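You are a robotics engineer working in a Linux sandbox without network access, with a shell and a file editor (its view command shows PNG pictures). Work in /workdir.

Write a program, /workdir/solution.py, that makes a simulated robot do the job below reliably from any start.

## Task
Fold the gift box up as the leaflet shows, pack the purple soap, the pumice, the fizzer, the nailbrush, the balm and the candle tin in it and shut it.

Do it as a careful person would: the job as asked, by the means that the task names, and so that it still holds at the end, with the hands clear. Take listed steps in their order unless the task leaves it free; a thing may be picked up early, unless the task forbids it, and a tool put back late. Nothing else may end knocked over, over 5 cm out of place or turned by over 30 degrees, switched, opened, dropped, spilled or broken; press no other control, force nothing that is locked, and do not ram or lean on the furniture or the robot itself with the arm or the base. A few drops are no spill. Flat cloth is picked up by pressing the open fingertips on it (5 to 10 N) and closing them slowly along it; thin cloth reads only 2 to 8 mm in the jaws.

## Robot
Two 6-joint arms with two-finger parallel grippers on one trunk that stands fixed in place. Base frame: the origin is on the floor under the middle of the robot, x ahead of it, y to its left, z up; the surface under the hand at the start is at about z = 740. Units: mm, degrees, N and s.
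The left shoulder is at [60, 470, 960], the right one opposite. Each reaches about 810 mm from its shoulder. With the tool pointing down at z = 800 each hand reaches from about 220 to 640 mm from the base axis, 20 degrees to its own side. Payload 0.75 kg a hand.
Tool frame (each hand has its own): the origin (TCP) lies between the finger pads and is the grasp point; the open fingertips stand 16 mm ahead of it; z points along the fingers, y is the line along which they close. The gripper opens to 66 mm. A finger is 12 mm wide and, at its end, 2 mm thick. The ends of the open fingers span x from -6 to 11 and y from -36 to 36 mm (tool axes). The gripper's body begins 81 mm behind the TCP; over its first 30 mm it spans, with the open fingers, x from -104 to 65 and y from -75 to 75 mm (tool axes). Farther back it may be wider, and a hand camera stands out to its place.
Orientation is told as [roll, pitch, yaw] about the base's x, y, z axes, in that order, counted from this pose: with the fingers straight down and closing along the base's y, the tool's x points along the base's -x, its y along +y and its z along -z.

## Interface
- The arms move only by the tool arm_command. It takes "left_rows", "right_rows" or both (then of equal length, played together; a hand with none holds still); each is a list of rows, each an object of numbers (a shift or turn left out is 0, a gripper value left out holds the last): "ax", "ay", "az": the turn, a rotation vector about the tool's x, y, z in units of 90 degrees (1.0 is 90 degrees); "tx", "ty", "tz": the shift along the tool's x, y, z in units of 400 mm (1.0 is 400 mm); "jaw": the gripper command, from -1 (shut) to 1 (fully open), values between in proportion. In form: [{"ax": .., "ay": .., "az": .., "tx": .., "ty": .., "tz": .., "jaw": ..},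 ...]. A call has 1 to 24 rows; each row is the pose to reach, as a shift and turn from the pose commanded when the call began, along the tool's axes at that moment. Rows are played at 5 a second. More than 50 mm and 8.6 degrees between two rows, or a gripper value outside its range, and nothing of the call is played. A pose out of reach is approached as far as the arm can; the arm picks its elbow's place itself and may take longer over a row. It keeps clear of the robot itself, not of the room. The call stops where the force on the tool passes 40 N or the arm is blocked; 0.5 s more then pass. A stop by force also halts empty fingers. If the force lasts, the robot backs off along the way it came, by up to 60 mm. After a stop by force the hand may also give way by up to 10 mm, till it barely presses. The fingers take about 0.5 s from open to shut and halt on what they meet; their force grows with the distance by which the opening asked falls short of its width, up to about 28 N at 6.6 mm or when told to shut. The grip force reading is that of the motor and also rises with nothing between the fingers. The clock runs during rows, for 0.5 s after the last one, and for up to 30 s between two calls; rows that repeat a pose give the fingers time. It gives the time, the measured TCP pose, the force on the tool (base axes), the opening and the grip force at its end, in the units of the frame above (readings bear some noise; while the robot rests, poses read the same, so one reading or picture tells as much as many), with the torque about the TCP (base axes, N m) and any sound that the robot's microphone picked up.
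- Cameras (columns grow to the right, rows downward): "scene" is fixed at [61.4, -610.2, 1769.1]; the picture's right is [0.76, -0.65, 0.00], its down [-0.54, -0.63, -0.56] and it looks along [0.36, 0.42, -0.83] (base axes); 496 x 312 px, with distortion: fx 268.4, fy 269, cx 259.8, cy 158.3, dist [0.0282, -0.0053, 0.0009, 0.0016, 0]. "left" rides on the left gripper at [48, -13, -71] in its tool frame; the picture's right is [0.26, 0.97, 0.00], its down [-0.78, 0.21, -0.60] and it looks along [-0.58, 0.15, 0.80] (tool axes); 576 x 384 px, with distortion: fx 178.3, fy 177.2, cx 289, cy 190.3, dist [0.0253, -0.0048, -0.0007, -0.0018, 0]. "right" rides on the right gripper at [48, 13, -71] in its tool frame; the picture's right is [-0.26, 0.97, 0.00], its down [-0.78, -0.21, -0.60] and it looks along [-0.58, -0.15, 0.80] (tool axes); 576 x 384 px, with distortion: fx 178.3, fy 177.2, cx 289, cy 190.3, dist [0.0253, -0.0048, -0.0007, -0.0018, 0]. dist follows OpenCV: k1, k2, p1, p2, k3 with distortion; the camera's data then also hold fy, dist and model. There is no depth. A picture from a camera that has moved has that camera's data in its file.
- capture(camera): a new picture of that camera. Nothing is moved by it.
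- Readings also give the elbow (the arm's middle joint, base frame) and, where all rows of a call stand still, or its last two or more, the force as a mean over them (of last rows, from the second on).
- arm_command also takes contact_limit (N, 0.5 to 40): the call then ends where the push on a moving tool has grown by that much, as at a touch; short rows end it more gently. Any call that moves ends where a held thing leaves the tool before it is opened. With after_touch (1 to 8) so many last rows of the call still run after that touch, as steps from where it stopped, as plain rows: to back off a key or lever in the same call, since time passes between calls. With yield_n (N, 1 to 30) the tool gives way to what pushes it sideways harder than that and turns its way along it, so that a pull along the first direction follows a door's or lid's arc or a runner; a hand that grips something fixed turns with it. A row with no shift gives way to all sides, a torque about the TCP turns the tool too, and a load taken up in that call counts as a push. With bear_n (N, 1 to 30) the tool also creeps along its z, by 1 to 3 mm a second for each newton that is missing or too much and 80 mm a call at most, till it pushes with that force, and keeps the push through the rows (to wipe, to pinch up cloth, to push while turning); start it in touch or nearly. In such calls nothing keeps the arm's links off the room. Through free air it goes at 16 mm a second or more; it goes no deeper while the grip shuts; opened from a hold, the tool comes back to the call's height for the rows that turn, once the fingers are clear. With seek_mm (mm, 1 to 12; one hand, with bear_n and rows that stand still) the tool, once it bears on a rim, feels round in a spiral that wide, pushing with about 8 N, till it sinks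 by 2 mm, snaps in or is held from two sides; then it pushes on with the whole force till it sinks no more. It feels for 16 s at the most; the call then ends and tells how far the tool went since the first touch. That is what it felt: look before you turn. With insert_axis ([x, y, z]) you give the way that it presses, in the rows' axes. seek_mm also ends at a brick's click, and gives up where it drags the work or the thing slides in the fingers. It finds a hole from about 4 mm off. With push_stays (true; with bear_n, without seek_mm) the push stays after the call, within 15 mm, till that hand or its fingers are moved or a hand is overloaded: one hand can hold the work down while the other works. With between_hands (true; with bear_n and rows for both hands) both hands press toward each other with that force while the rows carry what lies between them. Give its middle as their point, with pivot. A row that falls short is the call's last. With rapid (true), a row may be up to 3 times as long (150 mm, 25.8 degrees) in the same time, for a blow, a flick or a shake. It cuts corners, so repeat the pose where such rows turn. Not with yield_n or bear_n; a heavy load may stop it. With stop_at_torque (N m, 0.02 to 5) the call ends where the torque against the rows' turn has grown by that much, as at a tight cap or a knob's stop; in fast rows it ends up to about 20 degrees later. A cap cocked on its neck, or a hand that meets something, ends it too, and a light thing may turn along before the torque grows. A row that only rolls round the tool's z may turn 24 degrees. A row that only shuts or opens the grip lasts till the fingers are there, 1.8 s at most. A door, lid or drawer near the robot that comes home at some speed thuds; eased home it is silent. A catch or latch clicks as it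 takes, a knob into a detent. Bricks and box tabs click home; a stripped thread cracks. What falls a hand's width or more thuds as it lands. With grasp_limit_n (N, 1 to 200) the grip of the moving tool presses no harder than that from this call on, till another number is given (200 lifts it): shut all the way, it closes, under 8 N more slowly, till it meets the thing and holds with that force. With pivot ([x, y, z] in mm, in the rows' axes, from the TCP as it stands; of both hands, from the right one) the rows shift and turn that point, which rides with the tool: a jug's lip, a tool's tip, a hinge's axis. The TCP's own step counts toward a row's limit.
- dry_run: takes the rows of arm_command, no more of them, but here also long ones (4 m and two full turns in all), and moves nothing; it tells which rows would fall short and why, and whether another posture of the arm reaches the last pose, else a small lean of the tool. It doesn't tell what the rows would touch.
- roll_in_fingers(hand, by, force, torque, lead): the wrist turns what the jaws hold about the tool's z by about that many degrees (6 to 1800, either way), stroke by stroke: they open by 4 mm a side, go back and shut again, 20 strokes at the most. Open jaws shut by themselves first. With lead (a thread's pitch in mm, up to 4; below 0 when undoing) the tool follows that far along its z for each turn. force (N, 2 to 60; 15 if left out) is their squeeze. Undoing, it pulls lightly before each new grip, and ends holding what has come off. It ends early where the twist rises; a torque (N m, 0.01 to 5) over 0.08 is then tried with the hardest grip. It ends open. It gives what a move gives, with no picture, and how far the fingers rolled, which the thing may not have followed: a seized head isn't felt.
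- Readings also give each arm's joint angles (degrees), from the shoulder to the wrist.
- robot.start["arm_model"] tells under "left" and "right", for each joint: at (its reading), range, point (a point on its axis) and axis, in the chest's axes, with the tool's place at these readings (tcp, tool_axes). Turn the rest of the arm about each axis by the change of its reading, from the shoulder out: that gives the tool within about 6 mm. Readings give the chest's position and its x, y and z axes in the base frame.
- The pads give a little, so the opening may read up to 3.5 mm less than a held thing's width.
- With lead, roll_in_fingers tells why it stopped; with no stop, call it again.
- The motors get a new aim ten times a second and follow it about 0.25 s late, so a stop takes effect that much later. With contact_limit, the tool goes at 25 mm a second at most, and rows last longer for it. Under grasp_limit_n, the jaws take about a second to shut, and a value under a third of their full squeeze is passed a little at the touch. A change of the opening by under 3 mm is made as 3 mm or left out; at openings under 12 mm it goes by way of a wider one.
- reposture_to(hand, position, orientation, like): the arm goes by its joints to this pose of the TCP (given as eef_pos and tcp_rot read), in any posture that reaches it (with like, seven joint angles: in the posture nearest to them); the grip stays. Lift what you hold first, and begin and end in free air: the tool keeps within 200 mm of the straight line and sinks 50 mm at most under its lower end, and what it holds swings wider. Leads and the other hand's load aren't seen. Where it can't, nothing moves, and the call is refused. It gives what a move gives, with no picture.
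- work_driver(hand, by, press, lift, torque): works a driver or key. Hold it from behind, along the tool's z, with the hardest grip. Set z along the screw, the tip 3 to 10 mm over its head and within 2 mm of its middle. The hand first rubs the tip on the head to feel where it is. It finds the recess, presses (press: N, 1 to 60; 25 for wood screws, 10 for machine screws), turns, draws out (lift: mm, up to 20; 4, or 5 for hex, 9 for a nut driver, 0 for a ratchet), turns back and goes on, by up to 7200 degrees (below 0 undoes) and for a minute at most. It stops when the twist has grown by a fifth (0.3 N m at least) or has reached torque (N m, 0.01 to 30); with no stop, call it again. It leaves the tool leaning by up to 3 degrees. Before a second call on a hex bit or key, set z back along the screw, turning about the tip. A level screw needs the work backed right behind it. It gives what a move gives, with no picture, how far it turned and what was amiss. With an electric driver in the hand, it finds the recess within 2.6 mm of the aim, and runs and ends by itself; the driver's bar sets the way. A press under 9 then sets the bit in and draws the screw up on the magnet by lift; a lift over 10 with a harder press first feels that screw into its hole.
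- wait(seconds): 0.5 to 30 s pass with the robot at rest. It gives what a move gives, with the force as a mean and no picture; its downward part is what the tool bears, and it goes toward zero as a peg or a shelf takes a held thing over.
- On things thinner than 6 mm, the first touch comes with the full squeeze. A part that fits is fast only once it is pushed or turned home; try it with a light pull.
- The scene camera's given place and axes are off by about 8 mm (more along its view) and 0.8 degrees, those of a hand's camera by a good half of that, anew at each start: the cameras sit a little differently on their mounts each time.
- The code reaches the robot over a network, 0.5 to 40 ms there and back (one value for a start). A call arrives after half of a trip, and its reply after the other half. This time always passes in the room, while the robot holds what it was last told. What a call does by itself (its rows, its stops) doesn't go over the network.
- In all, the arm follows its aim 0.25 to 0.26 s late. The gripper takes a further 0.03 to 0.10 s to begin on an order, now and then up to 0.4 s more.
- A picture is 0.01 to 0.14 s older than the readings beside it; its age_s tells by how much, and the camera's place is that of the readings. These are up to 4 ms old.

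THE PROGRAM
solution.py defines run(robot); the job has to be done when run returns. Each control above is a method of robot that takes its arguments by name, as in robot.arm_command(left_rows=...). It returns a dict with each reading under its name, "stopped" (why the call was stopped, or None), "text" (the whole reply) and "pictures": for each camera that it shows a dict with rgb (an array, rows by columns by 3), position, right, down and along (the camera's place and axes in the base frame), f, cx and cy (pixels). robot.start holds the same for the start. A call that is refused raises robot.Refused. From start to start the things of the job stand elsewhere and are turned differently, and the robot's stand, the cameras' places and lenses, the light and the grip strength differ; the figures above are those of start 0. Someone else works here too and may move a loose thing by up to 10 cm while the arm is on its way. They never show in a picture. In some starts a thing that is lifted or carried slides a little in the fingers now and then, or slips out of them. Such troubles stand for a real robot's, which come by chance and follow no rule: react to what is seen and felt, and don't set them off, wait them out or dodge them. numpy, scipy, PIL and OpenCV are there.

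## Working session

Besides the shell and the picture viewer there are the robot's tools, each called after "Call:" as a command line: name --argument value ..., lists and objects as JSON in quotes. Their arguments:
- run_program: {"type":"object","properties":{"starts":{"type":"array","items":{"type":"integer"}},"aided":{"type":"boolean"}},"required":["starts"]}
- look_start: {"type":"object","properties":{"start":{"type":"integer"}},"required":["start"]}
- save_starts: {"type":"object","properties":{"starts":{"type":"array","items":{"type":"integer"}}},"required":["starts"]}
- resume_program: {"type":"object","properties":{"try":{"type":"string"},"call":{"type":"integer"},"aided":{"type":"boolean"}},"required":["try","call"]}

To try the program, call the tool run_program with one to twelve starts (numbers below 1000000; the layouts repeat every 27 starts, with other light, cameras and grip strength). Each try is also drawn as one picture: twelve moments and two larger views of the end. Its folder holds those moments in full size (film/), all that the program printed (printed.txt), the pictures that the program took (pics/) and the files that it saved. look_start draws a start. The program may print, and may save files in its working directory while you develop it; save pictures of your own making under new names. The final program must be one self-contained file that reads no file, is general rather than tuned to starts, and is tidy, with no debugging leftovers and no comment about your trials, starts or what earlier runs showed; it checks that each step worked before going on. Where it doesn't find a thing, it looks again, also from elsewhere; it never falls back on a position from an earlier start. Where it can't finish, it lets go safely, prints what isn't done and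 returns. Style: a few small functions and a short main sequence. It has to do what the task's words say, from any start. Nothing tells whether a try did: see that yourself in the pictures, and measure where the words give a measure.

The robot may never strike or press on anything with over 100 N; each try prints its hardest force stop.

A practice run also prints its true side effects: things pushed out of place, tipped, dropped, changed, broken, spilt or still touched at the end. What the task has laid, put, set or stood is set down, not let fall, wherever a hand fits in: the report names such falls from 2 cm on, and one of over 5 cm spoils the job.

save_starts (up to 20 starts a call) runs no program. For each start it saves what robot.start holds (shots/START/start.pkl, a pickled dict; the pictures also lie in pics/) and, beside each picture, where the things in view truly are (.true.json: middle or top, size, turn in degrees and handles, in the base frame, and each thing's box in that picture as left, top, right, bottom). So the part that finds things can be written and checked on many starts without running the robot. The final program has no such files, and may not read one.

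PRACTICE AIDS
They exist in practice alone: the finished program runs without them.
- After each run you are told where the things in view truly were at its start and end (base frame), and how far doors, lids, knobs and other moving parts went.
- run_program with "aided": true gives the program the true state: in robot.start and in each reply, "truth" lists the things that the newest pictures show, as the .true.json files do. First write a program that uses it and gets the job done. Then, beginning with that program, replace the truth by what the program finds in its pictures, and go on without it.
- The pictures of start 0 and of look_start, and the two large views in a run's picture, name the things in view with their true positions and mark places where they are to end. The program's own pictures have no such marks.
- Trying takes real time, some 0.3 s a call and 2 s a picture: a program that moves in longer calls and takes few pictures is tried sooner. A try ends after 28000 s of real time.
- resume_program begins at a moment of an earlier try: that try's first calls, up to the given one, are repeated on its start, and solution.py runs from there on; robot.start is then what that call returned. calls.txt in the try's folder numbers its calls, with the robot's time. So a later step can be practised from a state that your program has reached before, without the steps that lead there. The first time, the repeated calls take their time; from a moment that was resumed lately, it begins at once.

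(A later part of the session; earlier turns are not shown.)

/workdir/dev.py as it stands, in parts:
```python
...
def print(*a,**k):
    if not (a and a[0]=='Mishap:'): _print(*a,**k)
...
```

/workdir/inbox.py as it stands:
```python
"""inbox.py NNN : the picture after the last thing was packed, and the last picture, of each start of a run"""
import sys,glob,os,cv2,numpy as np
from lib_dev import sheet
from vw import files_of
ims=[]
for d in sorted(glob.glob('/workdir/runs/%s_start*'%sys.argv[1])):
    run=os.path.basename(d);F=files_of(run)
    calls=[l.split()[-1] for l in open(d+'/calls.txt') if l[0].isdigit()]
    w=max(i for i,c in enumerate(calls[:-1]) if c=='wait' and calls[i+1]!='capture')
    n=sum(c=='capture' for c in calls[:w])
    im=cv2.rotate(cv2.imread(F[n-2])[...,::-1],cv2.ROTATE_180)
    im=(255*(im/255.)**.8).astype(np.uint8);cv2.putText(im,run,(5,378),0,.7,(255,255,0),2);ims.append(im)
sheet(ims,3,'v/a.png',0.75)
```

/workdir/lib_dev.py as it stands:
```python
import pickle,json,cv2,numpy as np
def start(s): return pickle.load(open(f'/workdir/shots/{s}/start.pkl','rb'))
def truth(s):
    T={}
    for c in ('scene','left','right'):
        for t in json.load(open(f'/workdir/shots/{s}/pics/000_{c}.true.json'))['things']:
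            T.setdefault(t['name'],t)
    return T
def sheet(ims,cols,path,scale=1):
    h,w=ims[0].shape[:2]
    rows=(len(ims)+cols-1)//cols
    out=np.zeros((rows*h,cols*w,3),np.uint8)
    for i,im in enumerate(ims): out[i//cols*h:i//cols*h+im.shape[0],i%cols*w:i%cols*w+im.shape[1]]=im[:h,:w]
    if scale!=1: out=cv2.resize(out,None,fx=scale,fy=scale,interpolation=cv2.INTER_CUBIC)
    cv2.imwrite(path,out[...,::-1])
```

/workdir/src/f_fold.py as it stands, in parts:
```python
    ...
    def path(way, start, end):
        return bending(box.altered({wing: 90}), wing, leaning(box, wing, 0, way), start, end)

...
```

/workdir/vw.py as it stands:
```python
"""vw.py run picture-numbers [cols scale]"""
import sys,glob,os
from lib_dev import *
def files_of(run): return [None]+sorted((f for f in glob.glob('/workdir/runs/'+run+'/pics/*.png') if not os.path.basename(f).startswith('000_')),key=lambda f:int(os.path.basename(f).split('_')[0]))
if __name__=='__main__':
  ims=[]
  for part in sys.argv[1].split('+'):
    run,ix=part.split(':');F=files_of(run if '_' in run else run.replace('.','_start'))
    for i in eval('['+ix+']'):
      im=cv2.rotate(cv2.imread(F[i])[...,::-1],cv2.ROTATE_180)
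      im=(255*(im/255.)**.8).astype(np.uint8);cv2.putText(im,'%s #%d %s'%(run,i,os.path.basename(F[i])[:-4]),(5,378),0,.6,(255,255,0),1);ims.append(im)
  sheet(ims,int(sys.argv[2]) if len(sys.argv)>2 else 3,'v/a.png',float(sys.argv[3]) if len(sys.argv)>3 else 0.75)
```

Call:
run_program --starts '[456,461,463,464,465,466,467,468,469,470,471,472]'

```text
start 456: the program ran to its end; ended at 1306 s after 737 calls; force stops 0; side effects: none; picture: runs/102_start456/film.png
truly, at the start (base frame, mm): gift box middle [343.0, 85.0, 741.0], turned -173.0 degrees; purple soap middle [550.0, 518.0, 750.0], turned 18.0 degrees; gift box inside top [344.0, 83.0, 743.0], turned -173.0 degrees; pumice middle [442.0, 331.0, 750.0], turned 11.0 degrees; fizzer middle [288.0, -316.0, 749.0], turned 93.0 degrees; nailbrush middle [541.0, -317.0, 751.0], turned 138.0 degrees; balm middle [592.0, 297.0, 749.0], turned 79.0 degrees; candle tin middle [416.0, -317.0, 749.0], turned 3.0 degrees; gift box lid middle [372.0, -143.0, 741.0], turned to 0.0 degrees (shut 90.0, open 0.0); gift box back wall middle [358.0, -31.0, 741.0], turned to -0.0 degrees (shut 90.0, open 0.0); gift box right lid wing middle [271.0, -159.0, 741.0], turned to 0.0 degrees (shut 90.0, open 0.0); gift box wall top middle [325.0, 230.0, 741.0], turned to -0.0 degrees (shut 90.0, open 0.0); gift box front wall middle [329.0, 201.0, 741.0], turned to -0.0 degrees (shut 90.0, open 0.0); gift box inner wall middle [322.0, 258.0, 741.0], turned to 0.0 degrees (shut 90.0, open 0.0); gift box right back ear middle [247.0, -45.0, 741.0], turned to 0.0 degrees (shut 90.0, open 0.0); gift box left front ear middle [440.0, 215.0, 741.0], turned to -0.0 degrees (shut 90.0, open 0.0)
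truly, at the end (base frame, mm): gift box wall top middle [383.0, 82.0, 793.0], turned to 86.8 degrees (shut 90.0, open 0.0); gift box back wall middle [416.0, -96.0, 767.0], turned to 88.6 degrees (shut 90.0, open 0.0); gift box front wall middle [382.0, 85.0, 767.0], turned to 89.4 degrees (shut 90.0, open 0.0); gift box inner wall middle [384.0, 78.0, 768.0], turned to 92.4 degrees (shut 90.0, open 0.0)
truly, parts that move: gift box lid turns from 90 (shut) to 0 (open) degrees: 0 at the start, -5.4 to 93.6 on the way, 93.6 at the end; gift box back wall turns from 90 (shut) to 0 (open) degrees: -0 at the start, -1.1 to 88.6 on the way, 88.6 at the end; gift box right lid wing turns from 90 (shut) to 0 (open) degrees: 0 at the start, 0 to 153.1 on the way, 88.9 at the end; gift box wall top turns from 90 (shut) to 0 (open) degrees: -0 at the start, -0.1 to 88.8 on the way, 86.8 at the end; gift box front wall turns from 90 (shut) to 0 (open) degrees: -0 at the start, -0.2 to 90.6 on the way, 89.4 at the end; gift box inner wall turns from 90 (shut) to 0 (open) degrees: 0 at the start, -0.1 to 131.9 on the way, 92.4 at the end; gift box right back ear turns from 90 (shut) to 0 (open) degrees: 0 at the start, -46.5 to 153 on the way, 89.5 at the end; gift box left front ear turns from 90 (shut) to 0 (open) degrees: -0 at the start, -31.9 to 153.4 on the way, 89.6 at the end

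start 461: the program ran to its end; ended at 1268 s after 725 calls; force stops 0; side effects: none; picture: runs/102_start461/film.png
truly, at the start (base frame, mm): gift box middle [474.0, -18.0, 741.0], turned 4.0 degrees; purple soap middle [344.0, 392.0, 750.0], turned -41.0 degrees; gift box inside top [474.0, -16.0, 743.0], turned 4.0 degrees; pumice middle [665.0, 307.0, 750.0], turned -17.0 degrees; fizzer middle [360.0, -296.0, 749.0], turned 33.0 degrees; nailbrush middle [480.0, -372.0, 751.0], turned -58.0 degrees; balm middle [708.0, 427.0, 749.0], turned -127.0 degrees; candle tin middle [495.0, -525.0, 749.0], turned 144.0 degrees; gift box left front ear middle [370.0, -142.0, 741.0], turned to -0.0 degrees (shut 90.0, open 0.0); gift box left side middle [362.0, -25.0, 741.0], turned to 0.0 degrees (shut 90.0, open 0.0); gift box front wall middle [482.0, -135.0, 741.0], turned to -0.0 degrees (shut 90.0, open 0.0); gift box wall top middle [484.0, -164.0, 741.0], turned to -0.0 degrees (shut 90.0, open 0.0); gift box inner wall middle [485.0, -192.0, 741.0], turned to 0.0 degrees (shut 90.0, open 0.0); gift box left back ear middle [355.0, 92.0, 741.0], turned to 0.0 degrees (shut 90.0, open 0.0); gift box right front ear middle [593.0, -128.0, 741.0], turned to -0.0 degrees (shut 90.0, open 0.0); gift box back wall middle [467.0, 99.0, 741.0], turned to -0.0 degrees (shut 90.0, open 0.0)
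truly, at the end (base frame, mm): gift box inside top [411.0, -4.0, 743.0], turned -11.0 degrees; gift box wall top middle [394.0, -93.0, 793.0], turned to 87.1 degrees (shut 90.0, open 0.0); gift box front wall middle [393.0, -96.0, 767.0], turned to 89.4 degrees (shut 90.0, open 0.0); gift box inner wall middle [395.0, -89.0, 768.0], turned to 92.1 degrees (shut 90.0, open 0.0); gift box back wall middle [427.0, 84.0, 767.0], turned to 90.2 degrees (shut 90.0, open 0.0)
truly, parts that move: gift box left front ear turns from 90 (shut) to 0 (open) degrees: -0 at the start, -39.9 to 153.9 on the way, 89.6 at the end; gift box left side turns from 90 (shut) to 0 (open) degrees: 0 at the start, 0 to 152 on the way, 89.3 at the end; gift box front wall turns from 90 (shut) to 0 (open) degrees: -0 at the start, -0.2 to 90.6 on the way, 89.4 at the end; gift box wall top turns from 90 (shut) to 0 (open) degrees: -0 at the start, -0 to 88.4 on the way, 87.1 at the end; gift box inner wall turns from 90 (shut) to 0 (open) degrees: 0 at the start, 0 to 133.3 on the way, 92.1 at the end; gift box left back ear turns from 90 (shut) to 0 (open) degrees: 0 at the start, -40.2 to 152.6 on the way, 89.7 at the end; gift box right front ear turns from 90 (shut) to 0 (open) degrees: -0 at the start, -31.2 to 153.7 on the way, 89.6 at the end; gift box back wall turns from 90 (shut) to 0 (open) degrees: -0 at the start, -0.4 to 90.2 on the way, 90.2 at the end
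Mishap: the purple soap is not held well

start 463: the program ran to its end; ended at 1317 s after 741 calls; force stops 0; side effects: none; picture: runs/102_start463/film.png
truly, at the start (base frame, mm): gift box middle [451.0, -92.0, 741.0], turned 4.0 degrees; purple soap middle [583.0, 232.0, 750.0], turned 117.0 degrees; gift box inside top [450.0, -90.0, 743.0], turned 4.0 degrees; pumice middle [561.0, 407.0, 750.0], turned 126.0 degrees; fizzer middle [314.0, -347.0, 749.0], turned 27.0 degrees; nailbrush middle [443.0, -407.0, 751.0], turned 15.0 degrees; balm middle [476.0, 361.0, 749.0], turned -48.0 degrees; candle tin middle [617.0, -345.0, 749.0], turned -87.0 degrees; gift box left lid wing middle [333.0, 133.0, 741.0], turned to 0.0 degrees (shut 90.0, open 0.0); gift box lid middle [435.0, 137.0, 741.0], turned to 0.0 degrees (shut 90.0, open 0.0); gift box left back ear middle [331.0, 17.0, 741.0], turned to 0.0 degrees (shut 90.0, open 0.0); gift box left side middle [339.0, -99.0, 741.0], turned to 0.0 degrees (shut 90.0, open 0.0); gift box left front ear middle [347.0, -217.0, 741.0], turned to -0.0 degrees (shut 90.0, open 0.0); gift box lid flap middle [427.0, 244.0, 741.0], turned to 0.0 degrees (shut 90.0, open 0.0); gift box back wall middle [442.0, 25.0, 741.0], turned to -0.0 degrees (shut 90.0, open 0.0); gift box front wall middle [459.0, -209.0, 741.0], turned to -0.0 degrees (shut 90.0, open 0.0)
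truly, at the end (base frame, mm): gift box inside top [406.0, -3.0, 743.0], turned -11.0 degrees; gift box wall top middle [389.0, -92.0, 793.0], turned to 88.7 degrees (shut 90.0, open 0.0); gift box front wall middle [388.0, -95.0, 767.0], turned to 89.4 degrees (shut 90.0, open 0.0); gift box inner wall middle [390.0, -88.0, 768.0], turned to 90.5 degrees (shut 90.0, open 0.0); gift box back wall middle [422.0, 86.0, 767.0], turned to 89.7 degrees (shut 90.0, open 0.0)
truly, parts that move: gift box left lid wing turns from 90 (shut) to 0 (open) degrees: 0 at the start, 0 to 153.4 on the way, 89.3 at the end; gift box lid turns from 90 (shut) to 0 (open) degrees: 0 at the start, -7.1 to 92.3 on the way, 92.3 at the end; gift box left back ear turns from 90 (shut) to 0 (open) degrees: 0 at the start, -48 to 152.5 on the way, 89.6 at the end; gift box left side turns from 90 (shut) to 0 (open) degrees: 0 at the start, 0 to 154.3 on the way, 89.2 at the end; gift box left front ear turns from 90 (shut) to 0 (open) degrees: -0 at the start, -47.7 to 153.4 on the way, 89.6 at the end; gift box lid flap turns from 90 (shut) to 0 (open) degrees: 0 at the start, -19.9 to 141.1 on the way, 87.8 at the end; gift box back wall turns from 90 (shut) to 0 (open) degrees: -0 at the start, -1 to 89.7 on the way, 89.7 at the end; gift box front wall turns from 90 (shut) to 0 (open) degrees: -0 at the start, -0.2 to 90.6 on the way, 89.4 at the end

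start 464: the program ran to its end; ended at 1356 s after 767 calls; force stops 0; side effects: none; picture: runs/102_start464/film.png
truly, at the start (base frame, mm): gift box middle [377.0, -16.0, 741.0], turned 29.0 degrees; purple soap middle [510.0, 285.0, 750.0], turned 171.0 degrees; gift box inside top [376.0, -14.0, 743.0], turned 29.0 degrees; pumice middle [414.0, 361.0, 750.0], turned 137.0 degrees; fizzer middle [418.0, -518.0, 749.0], turned -70.0 degrees; nailbrush middle [401.0, -311.0, 751.0], turned 23.0 degrees; balm middle [616.0, 198.0, 749.0], turned 84.0 degrees; candle tin middle [506.0, -274.0, 749.0], turned 169.0 degrees; gift box right back ear middle [419.0, 141.0, 741.0], turned to 0.0 degrees (shut 90.0, open 0.0); gift box back wall middle [321.0, 87.0, 741.0], turned to -0.0 degrees (shut 90.0, open 0.0); gift box right side middle [475.0, 38.0, 741.0], turned to 0.0 degrees (shut 90.0, open 0.0); gift box right lid wing middle [354.0, 237.0, 741.0], turned to 0.0 degrees (shut 90.0, open 0.0); gift box lid middle [267.0, 185.0, 741.0], turned to -0.0 degrees (shut 90.0, open 0.0); gift box left back ear middle [223.0, 33.0, 741.0], turned to 0.0 degrees (shut 90.0, open 0.0); gift box left lid wing middle [176.0, 139.0, 741.0], turned to 0.0 degrees (shut 90.0, open 0.0); gift box left side middle [279.0, -70.0, 741.0], turned to 0.0 degrees (shut 90.0, open 0.0)
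truly, at the end (base frame, mm): gift box inside top [407.0, -3.0, 743.0], turned -11.0 degrees; gift box wall top middle [391.0, -91.0, 793.0], turned to 86.6 degrees (shut 90.0, open 0.0); gift box front wall middle [390.0, -95.0, 767.0], turned to 89.4 degrees (shut 90.0, open 0.0); gift box inner wall middle [391.0, -88.0, 768.0], turned to 92.6 degrees (shut 90.0, open 0.0); gift box back wall middle [424.0, 86.0, 767.0], turned to 89.2 degrees (shut 90.0, open 0.0)
truly, parts that move: gift box right back ear turns from 90 (shut) to 0 (open) degrees: 0 at the start, -32.3 to 153.6 on the way, 89.6 at the end; gift box back wall turns from 90 (shut) to 0 (open) degrees: -0 at the start, -0.7 to 89.2 on the way, 89.2 at the end; gift box right side turns from 90 (shut) to 0 (open) degrees: 0 at the start, 0 to 150 on the way, 89.1 at the end; gift box right lid wing turns from 90 (shut) to 0 (open) degrees: 0 at the start, 0 to 150.6 on the way, 88 at the end; gift box lid turns from 90 (shut) to 0 (open) degrees: -0 at the start, -4.6 to 93 on the way, 93 at the end; gift box left back ear turns from 90 (shut) to 0 (open) degrees: 0 at the start, -44.8 to 153.4 on the way, 89.6 at the end; gift box left lid wing turns from 90 (shut) to 0 (open) degrees: 0 at the start, 0 to 153.9 on the way, 89.4 at the end; gift box left side turns from 90 (shut) to 0 (open) degrees: 0 at the start, 0 to 153.4 on the way, 89.5 at the end
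Mishap: stopped in row 1 (right hand): the held thing left the tool; the commanded pose is now the measured one

start 465: the program ran to its end; ended at 1310 s after 740 calls; force stops 0; side effects: none; picture: runs/102_start465/film.png
truly, at the start (base frame, mm): gift box middle [431.0, -90.0, 741.0], turned 8.0 degrees; purple soap middle [423.0, 447.0, 750.0], turned -131.0 degrees; gift box inside top [431.0, -88.0, 743.0], turned 8.0 degrees; pumice middle [649.0, 425.0, 750.0], turned 123.0 degrees; fizzer middle [434.0, -394.0, 749.0], turned 21.0 degrees; nailbrush middle [367.0, -473.0, 751.0], turned -153.0 degrees; balm middle [597.0, 263.0, 749.0], turned -100.0 degrees; candle tin middle [525.0, -358.0, 749.0], turned 70.0 degrees; gift box left lid wing middle [298.0, 127.0, 741.0], turned to 0.0 degrees (shut 90.0, open 0.0); gift box lid middle [399.0, 137.0, 741.0], turned to 0.0 degrees (shut 90.0, open 0.0); gift box inner wall middle [455.0, -263.0, 741.0], turned to 0.0 degrees (shut 90.0, open 0.0); gift box wall top middle [451.0, -234.0, 741.0], turned to -0.0 degrees (shut 90.0, open 0.0); gift box front wall middle [447.0, -206.0, 741.0], turned to -0.0 degrees (shut 90.0, open 0.0); gift box left back ear middle [304.0, 11.0, 741.0], turned to 0.0 degrees (shut 90.0, open 0.0); gift box left front ear middle [336.0, -221.0, 741.0], turned to -0.0 degrees (shut 90.0, open 0.0); gift box back wall middle [415.0, 26.0, 741.0], turned to -0.0 degrees (shut 90.0, open 0.0)
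truly, at the end (base frame, mm): gift box inside top [406.0, 1.0, 743.0], turned -10.0 degrees; gift box wall top middle [391.0, -88.0, 793.0], turned to 88.3 degrees (shut 90.0, open 0.0); gift box front wall middle [390.0, -91.0, 767.0], turned to 89.4 degrees (shut 90.0, open 0.0)
truly, parts that move: gift box left lid wing turns from 90 (shut) to 0 (open) degrees: 0 at the start, 0 to 153.3 on the way, 89.4 at the end; gift box lid turns from 90 (shut) to 0 (open) degrees: 0 at the start, -7.4 to 92.2 on the way, 92.2 at the end; gift box inner wall turns from 90 (shut) to 0 (open) degrees: 0 at the start, 0 to 131.9 on the way, 90.9 at the end; gift box wall top turns from 90 (shut) to 0 (open) degrees: -0 at the start, -0.7 to 89.8 on the way, 88.3 at the end; gift box front wall turns from 90 (shut) to 0 (open) degrees: -0 at the start, -0.2 to 90.6 on the way, 89.4 at the end; gift box left back ear turns from 90 (shut) to 0 (open) degrees: 0 at the start, -42.3 to 152.6 on the way, 89.8 at the end; gift box left front ear turns from 90 (shut) to 0 (open) degrees: -0 at the start, -41.9 to 152.9 on the way, 89.6 at the end; gift box back wall turns from 90 (shut) to 0 (open) degrees: -0 at the start, -1 to 90 on the way, 90 at the end
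Mishap: the balm is not held well

start 466: the program ran to its end; ended at 1278 s after 732 calls; force stops 0; side effects: none; picture: runs/102_start466/film.png
truly, at the start (base frame, mm): gift box middle [428.0, -164.0, 741.0], turned 18.0 degrees; purple soap middle [298.0, 465.0, 750.0], turned -95.0 degrees; gift box inside top [427.0, -163.0, 743.0], turned 18.0 degrees; pumice middle [579.0, 394.0, 750.0], turned 138.0 degrees; fizzer middle [444.0, -496.0, 749.0], turned 43.0 degrees; nailbrush middle [625.0, -357.0, 751.0], turned -171.0 degrees; balm middle [571.0, 205.0, 749.0], turned -53.0 degrees; candle tin middle [296.0, -430.0, 749.0], turned 162.0 degrees; gift box lid middle [355.0, 53.0, 741.0], turned to 0.0 degrees (shut 90.0, open 0.0); gift box lid flap middle [321.0, 155.0, 741.0], turned to 0.0 degrees (shut 90.0, open 0.0); gift box right lid wing middle [451.0, 89.0, 741.0], turned to 0.0 degrees (shut 90.0, open 0.0); gift box left lid wing middle [257.0, 24.0, 741.0], turned to 0.0 degrees (shut 90.0, open 0.0); gift box front wall middle [465.0, -275.0, 741.0], turned to -0.0 degrees (shut 90.0, open 0.0); gift box wall top middle [474.0, -303.0, 741.0], turned to -0.0 degrees (shut 90.0, open 0.0); gift box back wall middle [391.0, -53.0, 741.0], turned to -0.0 degrees (shut 90.0, open 0.0); gift box inner wall middle [483.0, -330.0, 741.0], turned to 0.0 degrees (shut 90.0, open 0.0)
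truly, at the end (base frame, mm): gift box inside top [421.0, 5.0, 743.0], turned -12.0 degrees; gift box wall top middle [402.0, -83.0, 793.0], turned to 87.4 degrees (shut 90.0, open 0.0); gift box front wall middle [402.0, -87.0, 767.0], turned to 89.4 degrees (shut 90.0, open 0.0)
truly, parts that move: gift box lid turns from 90 (shut) to 0 (open) degrees: 0 at the start, -9.9 to 92.9 on the way, 92.9 at the end; gift box lid flap turns from 90 (shut) to 0 (open) degrees: 0 at the start, -18 to 141.2 on the way, 87.2 at the end; gift box right lid wing turns from 90 (shut) to 0 (open) degrees: 0 at the start, 0 to 149.9 on the way, 88 at the end; gift box left lid wing turns from 90 (shut) to 0 (open) degrees: 0 at the start, 0 to 153.6 on the way, 89.2 at the end; gift box front wall turns from 90 (shut) to 0 (open) degrees: -0 at the start, -0.2 to 90.6 on the way, 89.4 at the end; gift box wall top turns from 90 (shut) to 0 (open) degrees: -0 at the start, -0.1 to 88.2 on the way, 87.4 at the end; gift box back wall turns from 90 (shut) to 0 (open) degrees: -0 at the start, -0.3 to 89.3 on the way, 89.3 at the end; gift box inner wall turns from 90 (shut) to 0 (open) degrees: 0 at the start, 0 to 128.8 on the way, 91.8 at the end

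start 467: the program ran to its end; ended at 1253 s after 715 calls; force stops 0; side effects: none; picture: runs/102_start467/film.png
truly, at the start (base frame, mm): gift box middle [459.0, -48.0, 741.0], turned 27.0 degrees; purple soap middle [461.0, 441.0, 750.0], turned 102.0 degrees; gift box inside top [458.0, -46.0, 743.0], turned 27.0 degrees; pumice middle [591.0, 338.0, 750.0], turned -29.0 degrees; fizzer middle [519.0, -495.0, 749.0], turned 116.0 degrees; nailbrush middle [466.0, -408.0, 751.0], turned -141.0 degrees; balm middle [655.0, 230.0, 749.0], turned 14.0 degrees; candle tin middle [591.0, -310.0, 749.0], turned -25.0 degrees; gift box left front ear middle [412.0, -203.0, 741.0], turned to -0.0 degrees (shut 90.0, open 0.0); gift box left side middle [359.0, -98.0, 741.0], turned to 0.0 degrees (shut 90.0, open 0.0); gift box front wall middle [512.0, -153.0, 741.0], turned to -0.0 degrees (shut 90.0, open 0.0); gift box wall top middle [525.0, -179.0, 741.0], turned to -0.0 degrees (shut 90.0, open 0.0); gift box inner wall middle [537.0, -204.0, 741.0], turned to -0.0 degrees (shut 90.0, open 0.0); gift box lid middle [357.0, 157.0, 741.0], turned to -0.0 degrees (shut 90.0, open 0.0); gift box left lid wing middle [264.0, 114.0, 741.0], turned to 0.0 degrees (shut 90.0, open 0.0); gift box left back ear middle [307.0, 6.0, 741.0], turned to 0.0 degrees (shut 90.0, open 0.0)
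truly, at the end (base frame, mm): gift box middle [412.0, -1.0, 741.0], turned -11.0 degrees; gift box wall top middle [396.0, -88.0, 793.0], turned to 87.5 degrees (shut 90.0, open 0.0); gift box front wall middle [395.0, -92.0, 767.0], turned to 89.4 degrees (shut 90.0, open 0.0); gift box inner wall middle [397.0, -85.0, 768.0], turned to 91.7 degrees (shut 90.0, open 0.0); gift box back wall middle [430.0, 89.0, 767.0], turned to 88.1 degrees (shut 90.0, open 0.0)
truly, parts that move: gift box left front ear turns from 90 (shut) to 0 (open) degrees: -0 at the start, -41.4 to 153.2 on the way, 89.6 at the end; gift box left side turns from 90 (shut) to 0 (open) degrees: 0 at the start, 0 to 152.5 on the way, 89.2 at the end; gift box front wall turns from 90 (shut) to 0 (open) degrees: -0 at the start, -0.3 to 90.6 on the way, 89.4 at the end; gift box wall top turns from 90 (shut) to 0 (open) degrees: -0 at the start, -0.1 to 89.6 on the way, 87.5 at the end; gift box inner wall turns from 90 (shut) to 0 (open) degrees: -0 at the start, -0.1 to 133.3 on the way, 91.7 at the end; gift box lid turns from 90 (shut) to 0 (open) degrees: -0 at the start, -5.6 to 94 on the way, 94 at the end; gift box left lid wing turns from 90 (shut) to 0 (open) degrees: 0 at the start, 0 to 154 on the way, 89.2 at the end; gift box left back ear turns from 90 (shut) to 0 (open) degrees: 0 at the start, -41.7 to 153.1 on the way, 89.5 at the end

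start 468: the program ran to its end; ended at 1294 s after 723 calls; force stops 0; side effects: none; picture: runs/102_start468/film.png
truly, at the start (base frame, mm): gift box middle [394.0, 148.0, 741.0], turned 150.0 degrees; purple soap middle [615.0, 486.0, 750.0], turned -102.0 degrees; gift box inside top [393.0, 146.0, 743.0], turned 150.0 degrees; pumice middle [519.0, 473.0, 750.0], turned -13.0 degrees; fizzer middle [464.0, -285.0, 749.0], turned 152.0 degrees; nailbrush middle [241.0, -308.0, 751.0], turned -153.0 degrees; balm middle [713.0, 289.0, 749.0], turned -41.0 degrees; candle tin middle [337.0, -308.0, 749.0], turned -41.0 degrees; gift box right front ear middle [354.0, 305.0, 741.0], turned to -0.0 degrees (shut 90.0, open 0.0); gift box front wall middle [451.0, 250.0, 741.0], turned to -0.0 degrees (shut 90.0, open 0.0); gift box wall top middle [466.0, 275.0, 741.0], turned to -0.0 degrees (shut 90.0, open 0.0); gift box right side middle [296.0, 203.0, 741.0], turned to 0.0 degrees (shut 90.0, open 0.0); gift box inner wall middle [480.0, 300.0, 741.0], turned to 0.0 degrees (shut 90.0, open 0.0); gift box lid middle [281.0, -52.0, 741.0], turned to 0.0 degrees (shut 90.0, open 0.0); gift box left front ear middle [549.0, 195.0, 741.0], turned to -0.0 degrees (shut 90.0, open 0.0); gift box left lid wing middle [368.0, -105.0, 741.0], turned to 0.0 degrees (shut 90.0, open 0.0)
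truly, at the end (base frame, mm): gift box back wall middle [421.0, -98.0, 767.0], turned to 90.1 degrees (shut 90.0, open 0.0); gift box lid middle [408.0, -12.0, 789.0], turned to 92.0 degrees (shut 90.0, open 0.0); gift box right side middle [321.0, -20.0, 767.0], turned to 89.5 degrees (shut 90.0, open 0.0); gift box wall top middle [394.0, 81.0, 793.0], turned to 87.8 degrees (shut 90.0, open 0.0)
truly, parts that move: gift box right front ear turns from 90 (shut) to 0 (open) degrees: -0 at the start, -39.8 to 153.6 on the way, 89.6 at the end; gift box front wall turns from 90 (shut) to 0 (open) degrees: -0 at the start, -0.2 to 90.6 on the way, 89.4 at the end; gift box wall top turns from 90 (shut) to 0 (open) degrees: -0 at the start, -0 to 89.7 on the way, 87.8 at the end; gift box right side turns from 90 (shut) to 0 (open) degrees: 0 at the start, 0 to 152 on the way, 89.5 at the end; gift box inner wall turns from 90 (shut) to 0 (open) degrees: 0 at the start, 0 to 132.3 on the way, 91.4 at the end; gift box lid turns from 90 (shut) to 0 (open) degrees: 0 at the start, -6.7 to 92 on the way, 92 at the end; gift box left front ear turns from 90 (shut) to 0 (open) degrees: -0 at the start, -30.5 to 155.2 on the way, 89.6 at the end; gift box left lid wing turns from 90 (shut) to 0 (open) degrees: 0 at the start, 0 to 149.1 on the way, 88 at the end

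start 469: the program ran to its end; ended at 1342 s after 758 calls; force stops 1, the hardest at 40 N; side effects: none; picture: runs/102_start469/film.png
truly, at the start (base frame, mm): gift box middle [456.0, -89.0, 741.0], turned 8.0 degrees; purple soap middle [501.0, 372.0, 750.0], turned -156.0 degrees; gift box inside top [456.0, -87.0, 743.0], turned 8.0 degrees; pumice middle [488.0, 516.0, 750.0], turned 12.0 degrees; fizzer middle [604.0, -409.0, 749.0], turned 9.0 degrees; nailbrush middle [362.0, -338.0, 751.0], turned 94.0 degrees; balm middle [638.0, 374.0, 749.0], turned 152.0 degrees; candle tin middle [643.0, -306.0, 749.0], turned -129.0 degrees; gift box left front ear middle [361.0, -221.0, 741.0], turned to -0.0 degrees (shut 90.0, open 0.0); gift box front wall middle [472.0, -205.0, 741.0], turned to -0.0 degrees (shut 90.0, open 0.0); gift box wall top middle [476.0, -234.0, 741.0], turned to -0.0 degrees (shut 90.0, open 0.0); gift box inner wall middle [480.0, -262.0, 741.0], turned to 0.0 degrees (shut 90.0, open 0.0); gift box left side middle [345.0, -104.0, 741.0], turned to 0.0 degrees (shut 90.0, open 0.0); gift box right front ear middle [583.0, -190.0, 741.0], turned to -0.0 degrees (shut 90.0, open 0.0); gift box left lid wing middle [324.0, 128.0, 741.0], turned to 0.0 degrees (shut 90.0, open 0.0); gift box right side middle [568.0, -74.0, 741.0], turned to 0.0 degrees (shut 90.0, open 0.0)
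truly, at the end (base frame, mm): gift box wall top middle [401.0, -90.0, 793.0], turned to 88.7 degrees (shut 90.0, open 0.0); gift box front wall middle [401.0, -93.0, 767.0], turned to 89.4 degrees (shut 90.0, open 0.0); gift box lid flap middle [403.0, -82.0, 774.0], turned to 87.9 degrees (shut 90.0, open 0.0); gift box back wall middle [435.0, 88.0, 767.0], turned to 87.4 degrees (shut 90.0, open 0.0)
truly, parts that move: gift box left front ear turns from 90 (shut) to 0 (open) degrees: -0 at the start, -39.7 to 153.8 on the way, 89.6 at the end; gift box front wall turns from 90 (shut) to 0 (open) degrees: -0 at the start, -0.2 to 90.6 on the way, 89.4 at the end; gift box wall top turns from 90 (shut) to 0 (open) degrees: -0 at the start, -0.1 to 89.8 on the way, 88.7 at the end; gift box inner wall turns from 90 (shut) to 0 (open) degrees: 0 at the start, 0 to 130 on the way, 90.5 at the end; gift box left side turns from 90 (shut) to 0 (open) degrees: 0 at the start, 0 to 152 on the way, 89.6 at the end; gift box right front ear turns from 90 (shut) to 0 (open) degrees: -0 at the start, -30.6 to 152.9 on the way, 89.6 at the end; gift box left lid wing turns from 90 (shut) to 0 (open) degrees: 0 at the start, 0 to 153.1 on the way, 89 at the end; gift box right side turns from 90 (shut) to 0 (open) degrees: 0 at the start, 0 to 149.6 on the way, 89.2 at the end
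Mishap: stopped in row 4 (right hand): the force on the tool passed its limit at 40 N (the readings are from after the stop); the commanded pose is now the measured one

start 470: the program ran to its end; ended at 1324 s after 745 calls; force stops 0; side effects: none; picture: runs/102_start470/film.png
truly, at the start (base frame, mm): gift box middle [379.0, -15.0, 741.0], turned 14.0 degrees; purple soap middle [478.0, 469.0, 750.0], turned -74.0 degrees; gift box inside top [378.0, -13.0, 743.0], turned 14.0 degrees; pumice middle [694.0, 397.0, 750.0], turned 35.0 degrees; fizzer middle [616.0, -425.0, 749.0], turned 12.0 degrees; nailbrush middle [495.0, -306.0, 751.0], turned 41.0 degrees; balm middle [311.0, 454.0, 749.0], turned 6.0 degrees; candle tin middle [368.0, -520.0, 749.0], turned 79.0 degrees; gift box left front ear middle [299.0, -156.0, 741.0], turned to -0.0 degrees (shut 90.0, open 0.0); gift box left back ear middle [241.0, 71.0, 741.0], turned to 0.0 degrees (shut 90.0, open 0.0); gift box front wall middle [408.0, -128.0, 741.0], turned to -0.0 degrees (shut 90.0, open 0.0); gift box wall top middle [415.0, -156.0, 741.0], turned to -0.0 degrees (shut 90.0, open 0.0); gift box back wall middle [350.0, 99.0, 741.0], turned to -0.0 degrees (shut 90.0, open 0.0); gift box left lid wing middle [223.0, 186.0, 741.0], turned to 0.0 degrees (shut 90.0, open 0.0); gift box inner wall middle [422.0, -184.0, 741.0], turned to 0.0 degrees (shut 90.0, open 0.0); gift box left side middle [270.0, -42.0, 741.0], turned to 0.0 degrees (shut 90.0, open 0.0)
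truly, at the end (base frame, mm): gift box inside top [403.0, -2.0, 743.0], turned -11.0 degrees; gift box wall top middle [386.0, -91.0, 793.0], turned to 87.7 degrees (shut 90.0, open 0.0); gift box front wall middle [386.0, -94.0, 767.0], turned to 89.4 degrees (shut 90.0, open 0.0); gift box inner wall middle [387.0, -87.0, 768.0], turned to 91.5 degrees (shut 90.0, open 0.0); gift box back wall middle [420.0, 87.0, 767.0], turned to 89.1 degrees (shut 90.0, open 0.0)
truly, parts that move: gift box left front ear turns from 90 (shut) to 0 (open) degrees: -0 at the start, -43.2 to 153.4 on the way, 89.6 at the end; gift box left back ear turns from 90 (shut) to 0 (open) degrees: 0 at the start, -43.6 to 153.3 on the way, 89.5 at the end; gift box front wall turns from 90 (shut) to 0 (open) degrees: -0 at the start, -0.3 to 90.6 on the way, 89.4 at the end; gift box wall top turns from 90 (shut) to 0 (open) degrees: -0 at the start, -0 to 88.4 on the way, 87.7 at the end; gift box back wall turns from 90 (shut) to 0 (open) degrees: -0 at the start, -0.5 to 89.1 on the way, 89.1 at the end; gift box left lid wing turns from 90 (shut) to 0 (open) degrees: 0 at the start, 0 to 152.9 on the way, 88.8 at the end; gift box inner wall turns from 90 (shut) to 0 (open) degrees: 0 at the start, 0 to 131.2 on the way, 91.5 at the end; gift box left side turns from 90 (shut) to 0 (open) degrees: 0 at the start, 0 to 152.9 on the way, 89.2 at the end
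Mishap: a finger came down on the pumice

start 471: the program ran to its end; ended at 1302 s after 736 calls; force stops 0; side effects: none; picture: runs/102_start471/film.png
truly, at the start (base frame, mm): gift box middle [421.0, -205.0, 741.0], turned 5.0 degrees; purple soap middle [631.0, 183.0, 750.0], turned 120.0 degrees; gift box inside top [421.0, -204.0, 743.0], turned 5.0 degrees; pumice middle [346.0, 228.0, 750.0], turned -105.0 degrees; fizzer middle [316.0, -410.0, 749.0], turned 91.0 degrees; nailbrush middle [387.0, -510.0, 751.0], turned -133.0 degrees; balm middle [587.0, 279.0, 749.0], turned -103.0 degrees; candle tin middle [580.0, -466.0, 749.0], turned 105.0 degrees; gift box lid middle [400.0, 23.0, 741.0], turned to 0.0 degrees (shut 90.0, open 0.0); gift box left lid wing middle [298.0, 17.0, 741.0], turned to 0.0 degrees (shut 90.0, open 0.0); gift box lid flap middle [389.0, 130.0, 741.0], turned to 0.0 degrees (shut 90.0, open 0.0); gift box back wall middle [410.0, -89.0, 741.0], turned to -0.0 degrees (shut 90.0, open 0.0); gift box left back ear middle [299.0, -100.0, 741.0], turned to 0.0 degrees (shut 90.0, open 0.0); gift box right lid wing middle [501.0, 36.0, 741.0], turned to 0.0 degrees (shut 90.0, open 0.0); gift box left front ear middle [321.0, -333.0, 741.0], turned to -0.0 degrees (shut 90.0, open 0.0); gift box front wall middle [432.0, -322.0, 741.0], turned to -0.0 degrees (shut 90.0, open 0.0)
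truly, at the end (base frame, mm): gift box inside top [408.0, 2.0, 743.0], turned -10.0 degrees; gift box wall top middle [392.0, -87.0, 793.0], turned to 88.6 degrees (shut 90.0, open 0.0); gift box back wall middle [423.0, 91.0, 767.0], turned to 89.0 degrees (shut 90.0, open 0.0); gift box front wall middle [391.0, -90.0, 767.0], turned to 89.4 degrees (shut 90.0, open 0.0)
truly, parts that move: gift box lid turns from 90 (shut) to 0 (open) degrees: 0 at the start, -7.9 to 93.2 on the way, 93.2 at the end; gift box left lid wing turns from 90 (shut) to 0 (open) degrees: 0 at the start, 0 to 153.6 on the way, 89.3 at the end; gift box lid flap turns from 90 (shut) to 0 (open) degrees: 0 at the start, -20.5 to 140.7 on the way, 86.9 at the end; gift box back wall turns from 90 (shut) to 0 (open) degrees: -0 at the start, -0.6 to 89 on the way, 89 at the end; gift box left back ear turns from 90 (shut) to 0 (open) degrees: 0 at the start, -44.5 to 153.2 on the way, 89.5 at the end; gift box right lid wing turns from 90 (shut) to 0 (open) degrees: 0 at the start, 0 to 146.7 on the way, 88 at the end; gift box left front ear turns from 90 (shut) to 0 (open) degrees: -0 at the start, -44.2 to 153.6 on the way, 89.6 at the end; gift box front wall turns from 90 (shut) to 0 (open) degrees: -0 at the start, -0.2 to 90.6 on the way, 89.4 at the end
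Mishap: the pumice is not held well

start 472: the program ran to its end; ended at 1373 s after 783 calls; force stops 0; side effects: none; picture: runs/102_start472/film.png
truly, at the start (base frame, mm): gift box middle [441.0, 19.0, 741.0], turned 15.0 degrees; purple soap middle [706.0, 400.0, 750.0], turned -115.0 degrees; gift box inside top [440.0, 21.0, 743.0], turned 15.0 degrees; pumice middle [445.0, 433.0, 750.0], turned -151.0 degrees; fizzer middle [413.0, -413.0, 749.0], turned -7.0 degrees; nailbrush middle [642.0, -280.0, 751.0], turned -46.0 degrees; balm middle [546.0, 353.0, 749.0], turned 1.0 degrees; candle tin middle [546.0, -275.0, 749.0], turned 4.0 degrees; gift box left back ear middle [302.0, 102.0, 741.0], turned to 0.0 degrees (shut 90.0, open 0.0); gift box back wall middle [410.0, 132.0, 741.0], turned to -0.0 degrees (shut 90.0, open 0.0); gift box left lid wing middle [281.0, 217.0, 741.0], turned to 0.0 degrees (shut 90.0, open 0.0); gift box lid middle [381.0, 240.0, 741.0], turned to 0.0 degrees (shut 90.0, open 0.0); gift box left side middle [333.0, -10.0, 741.0], turned to 0.0 degrees (shut 90.0, open 0.0); gift box right back ear middle [518.0, 161.0, 741.0], turned to 0.0 degrees (shut 90.0, open 0.0); gift box right lid wing middle [478.0, 270.0, 741.0], turned to 0.0 degrees (shut 90.0, open 0.0); gift box lid flap middle [353.0, 344.0, 741.0], turned to 0.0 degrees (shut 90.0, open 0.0)
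truly, at the end (base frame, mm): gift box wall top middle [391.0, -82.0, 793.0], turned to 88.8 degrees (shut 90.0, open 0.0); gift box back wall middle [421.0, 96.0, 767.0], turned to 90.2 degrees (shut 90.0, open 0.0); gift box front wall middle [391.0, -85.0, 767.0], turned to 89.4 degrees (shut 90.0, open 0.0); gift box inner wall middle [392.0, -78.0, 768.0], turned to 90.4 degrees (shut 90.0, open 0.0)
truly, parts that move: gift box left back ear turns from 90 (shut) to 0 (open) degrees: 0 at the start, -45.9 to 152.5 on the way, 90.5 at the end; gift box back wall turns from 90 (shut) to 0 (open) degrees: -0 at the start, -0.6 to 90.2 on the way, 90.2 at the end; gift box left lid wing turns from 90 (shut) to 0 (open) degrees: 0 at the start, 0 to 154.7 on the way, 89.8 at the end; gift box lid turns from 90 (shut) to 0 (open) degrees: 0 at the start, -8.2 to 92.3 on the way, 92 at the end; gift box left side turns from 90 (shut) to 0 (open) degrees: 0 at the start, 0 to 153.7 on the way, 89.5 at the end; gift box right back ear turns from 90 (shut) to 0 (open) degrees: 0 at the start, -31.9 to 153.7 on the way, 90.5 at the end; gift box right lid wing turns from 90 (shut) to 0 (open) degrees: 0 at the start, 0 to 145.6 on the way, 88 at the end; gift box lid flap turns from 90 (shut) to 0 (open) degrees: 0 at the start, -20.1 to 141 on the way, 88.2 at the end
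```

```bash
cd /workdir; python3 inbox.py 102; python3 - <<'E'
import glob,cv2,numpy as np
from vw import files_of
ims=[]
for d in sorted(glob.glob('runs/102_start*')):
    f=sorted(glob.glob(d+'/film/*.png'))[-1];im=cv2.imread(f)
    c=cv2.resize(im[90:290,190:490],None,fx=1.15,fy=1.15,interpolation=cv2.INTER_CUBIC);cv2.putText(c,d[-3:],(5,22),0,.7,(0,255,255),2);ims.append(c)
cv2.imwrite('v/b.png',np.vstack([np.hstack(ims[i:i+4]) for i in (0,4,8)]))
ims=[]
for d in sorted(glob.glob('runs/102_start*')):
    F=files_of(d[5:]);row=[]
    for f in F[-2:]:
        im=cv2.rotate(cv2.imread(f),cv2.ROTATE_180);im=cv2.resize((255*(im/255.)**.8).astype(np.uint8),None,fx=.45,fy=.45,interpolation=cv2.INTER_AREA);cv2.putText(im,d[-3:],(5,168),0,.6,(0,255,255),2);row.append(im)
    ims.append(np.hstack(row))
cv2.imwrite('v/c.png',np.vstack([np.hstack(ims[i:i+3]) for i in (0,3,6,9)]))
E
grep -c "Not done" runs/102_start*/printed.txt | tr '\n' ' '; cmp solution.py old/solution_102.py && echo same
```

```text
runs/102_start456/printed.txt:0 runs/102_start461/printed.txt:0 runs/102_start463/printed.txt:0 runs/102_start464/printed.txt:0 runs/102_start465/printed.txt:0 runs/102_start466/printed.txt:0 runs/102_start467/printed.txt:0 runs/102_start468/printed.txt:0 runs/102_start469/printed.txt:0 runs/102_start470/printed.txt:0 runs/102_start471/printed.txt:0 runs/102_start472/printed.txt:0 same
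```

View /workdir/v/a.png

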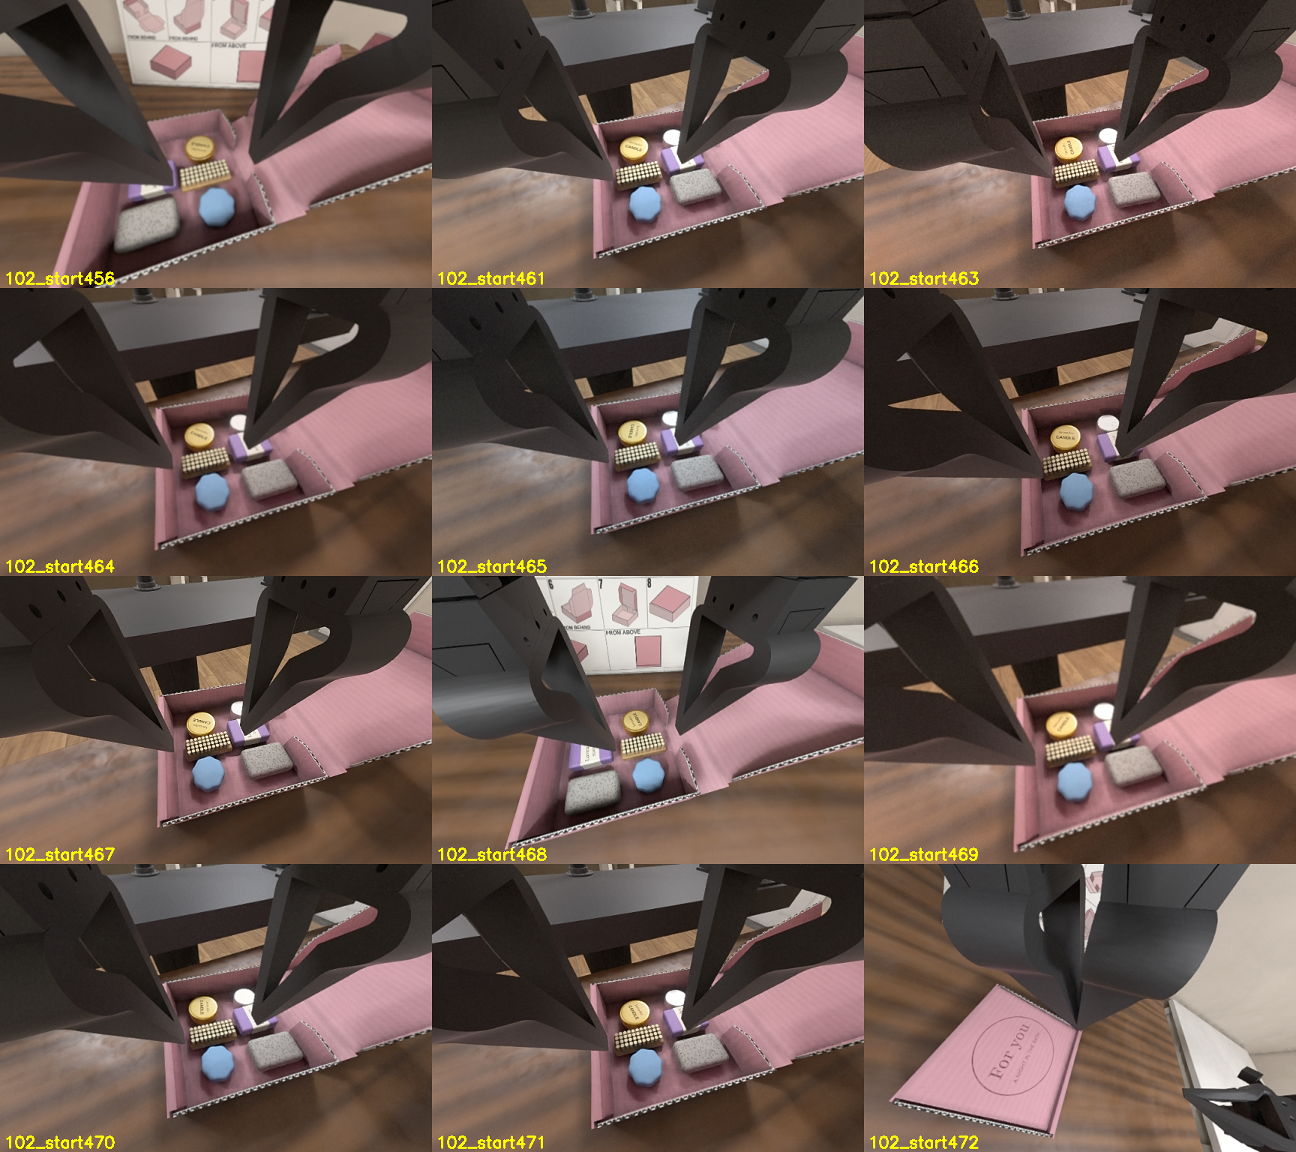

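View /workdir/v/b.png

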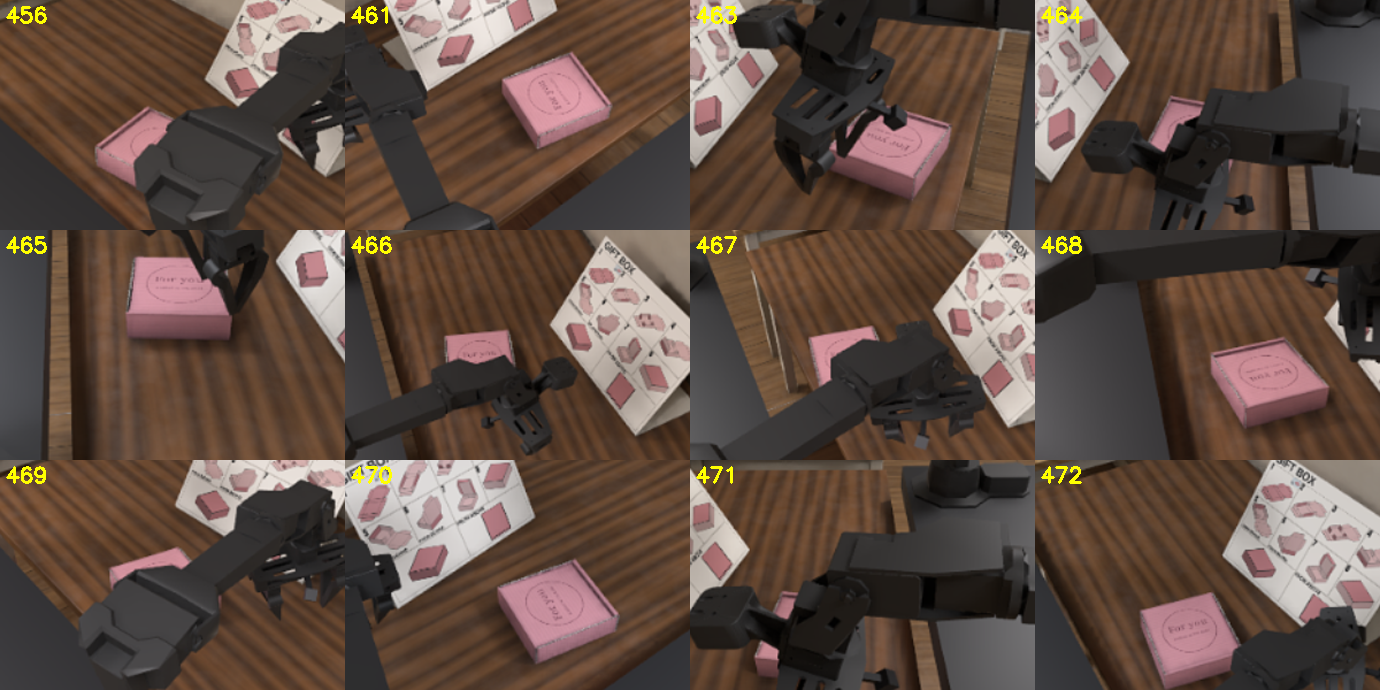

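View /workdir/v/c.png

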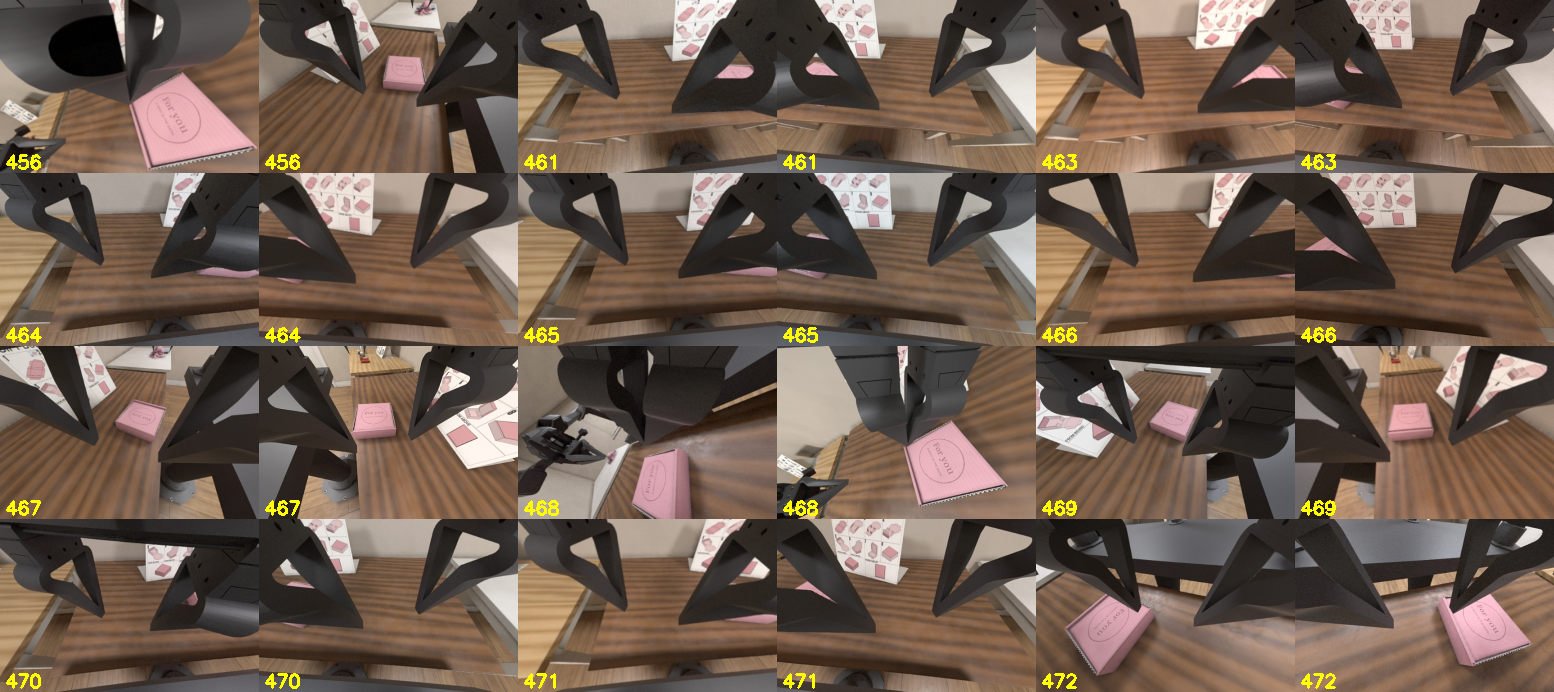

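```bash
cd /workdir; python3 - <<'E'
import glob,os
from vw import files_of
for r in ('456','468','472'):
    F=files_of('102_start'+r);C=[l.split() for l in open('/workdir/runs/102_start%s/calls.txt'%r) if 'capture' in l]
    print(r,' '.join('%d:%s%s'%(i+1,c[1].split('.')[0],os.path.basename(F[i+1]).split('_')[1][0]) for i,c in list(enumerate(C))[-16:]))
E
python3 vw.py 102.456:-4,-5+102.468:-3,-4+102.472:-8,-9,-10,-11,-12,-13,-14,-15 4 0.62
```

```text
456 113:1086l 114:1095l 115:1108r 116:1125r 117:1134r 118:1147r 119:1166r 120:1175r 121:1192r 122:1214r 123:1223r 124:1238r 125:1259l 126:1292l 127:1292r 128:1303l
468 111:1064l 112:1081l 113:1091l 114:1102r 115:1121r 116:1131r 117:1144r 118:1165r 119:1174r 120:1192r 121:1213r 122:1221r 123:1237l 124:1257l 125:1290l 126:1290r
472 122:1296r 123:1300r 124:1330l 125:1330r 126:1343l 127:1344r 128:1348l 129:1348r 130:1352l 131:1352r 132:1357l 133:1357r 134:1363l 135:1363r 136:1370l 137:1370r
```

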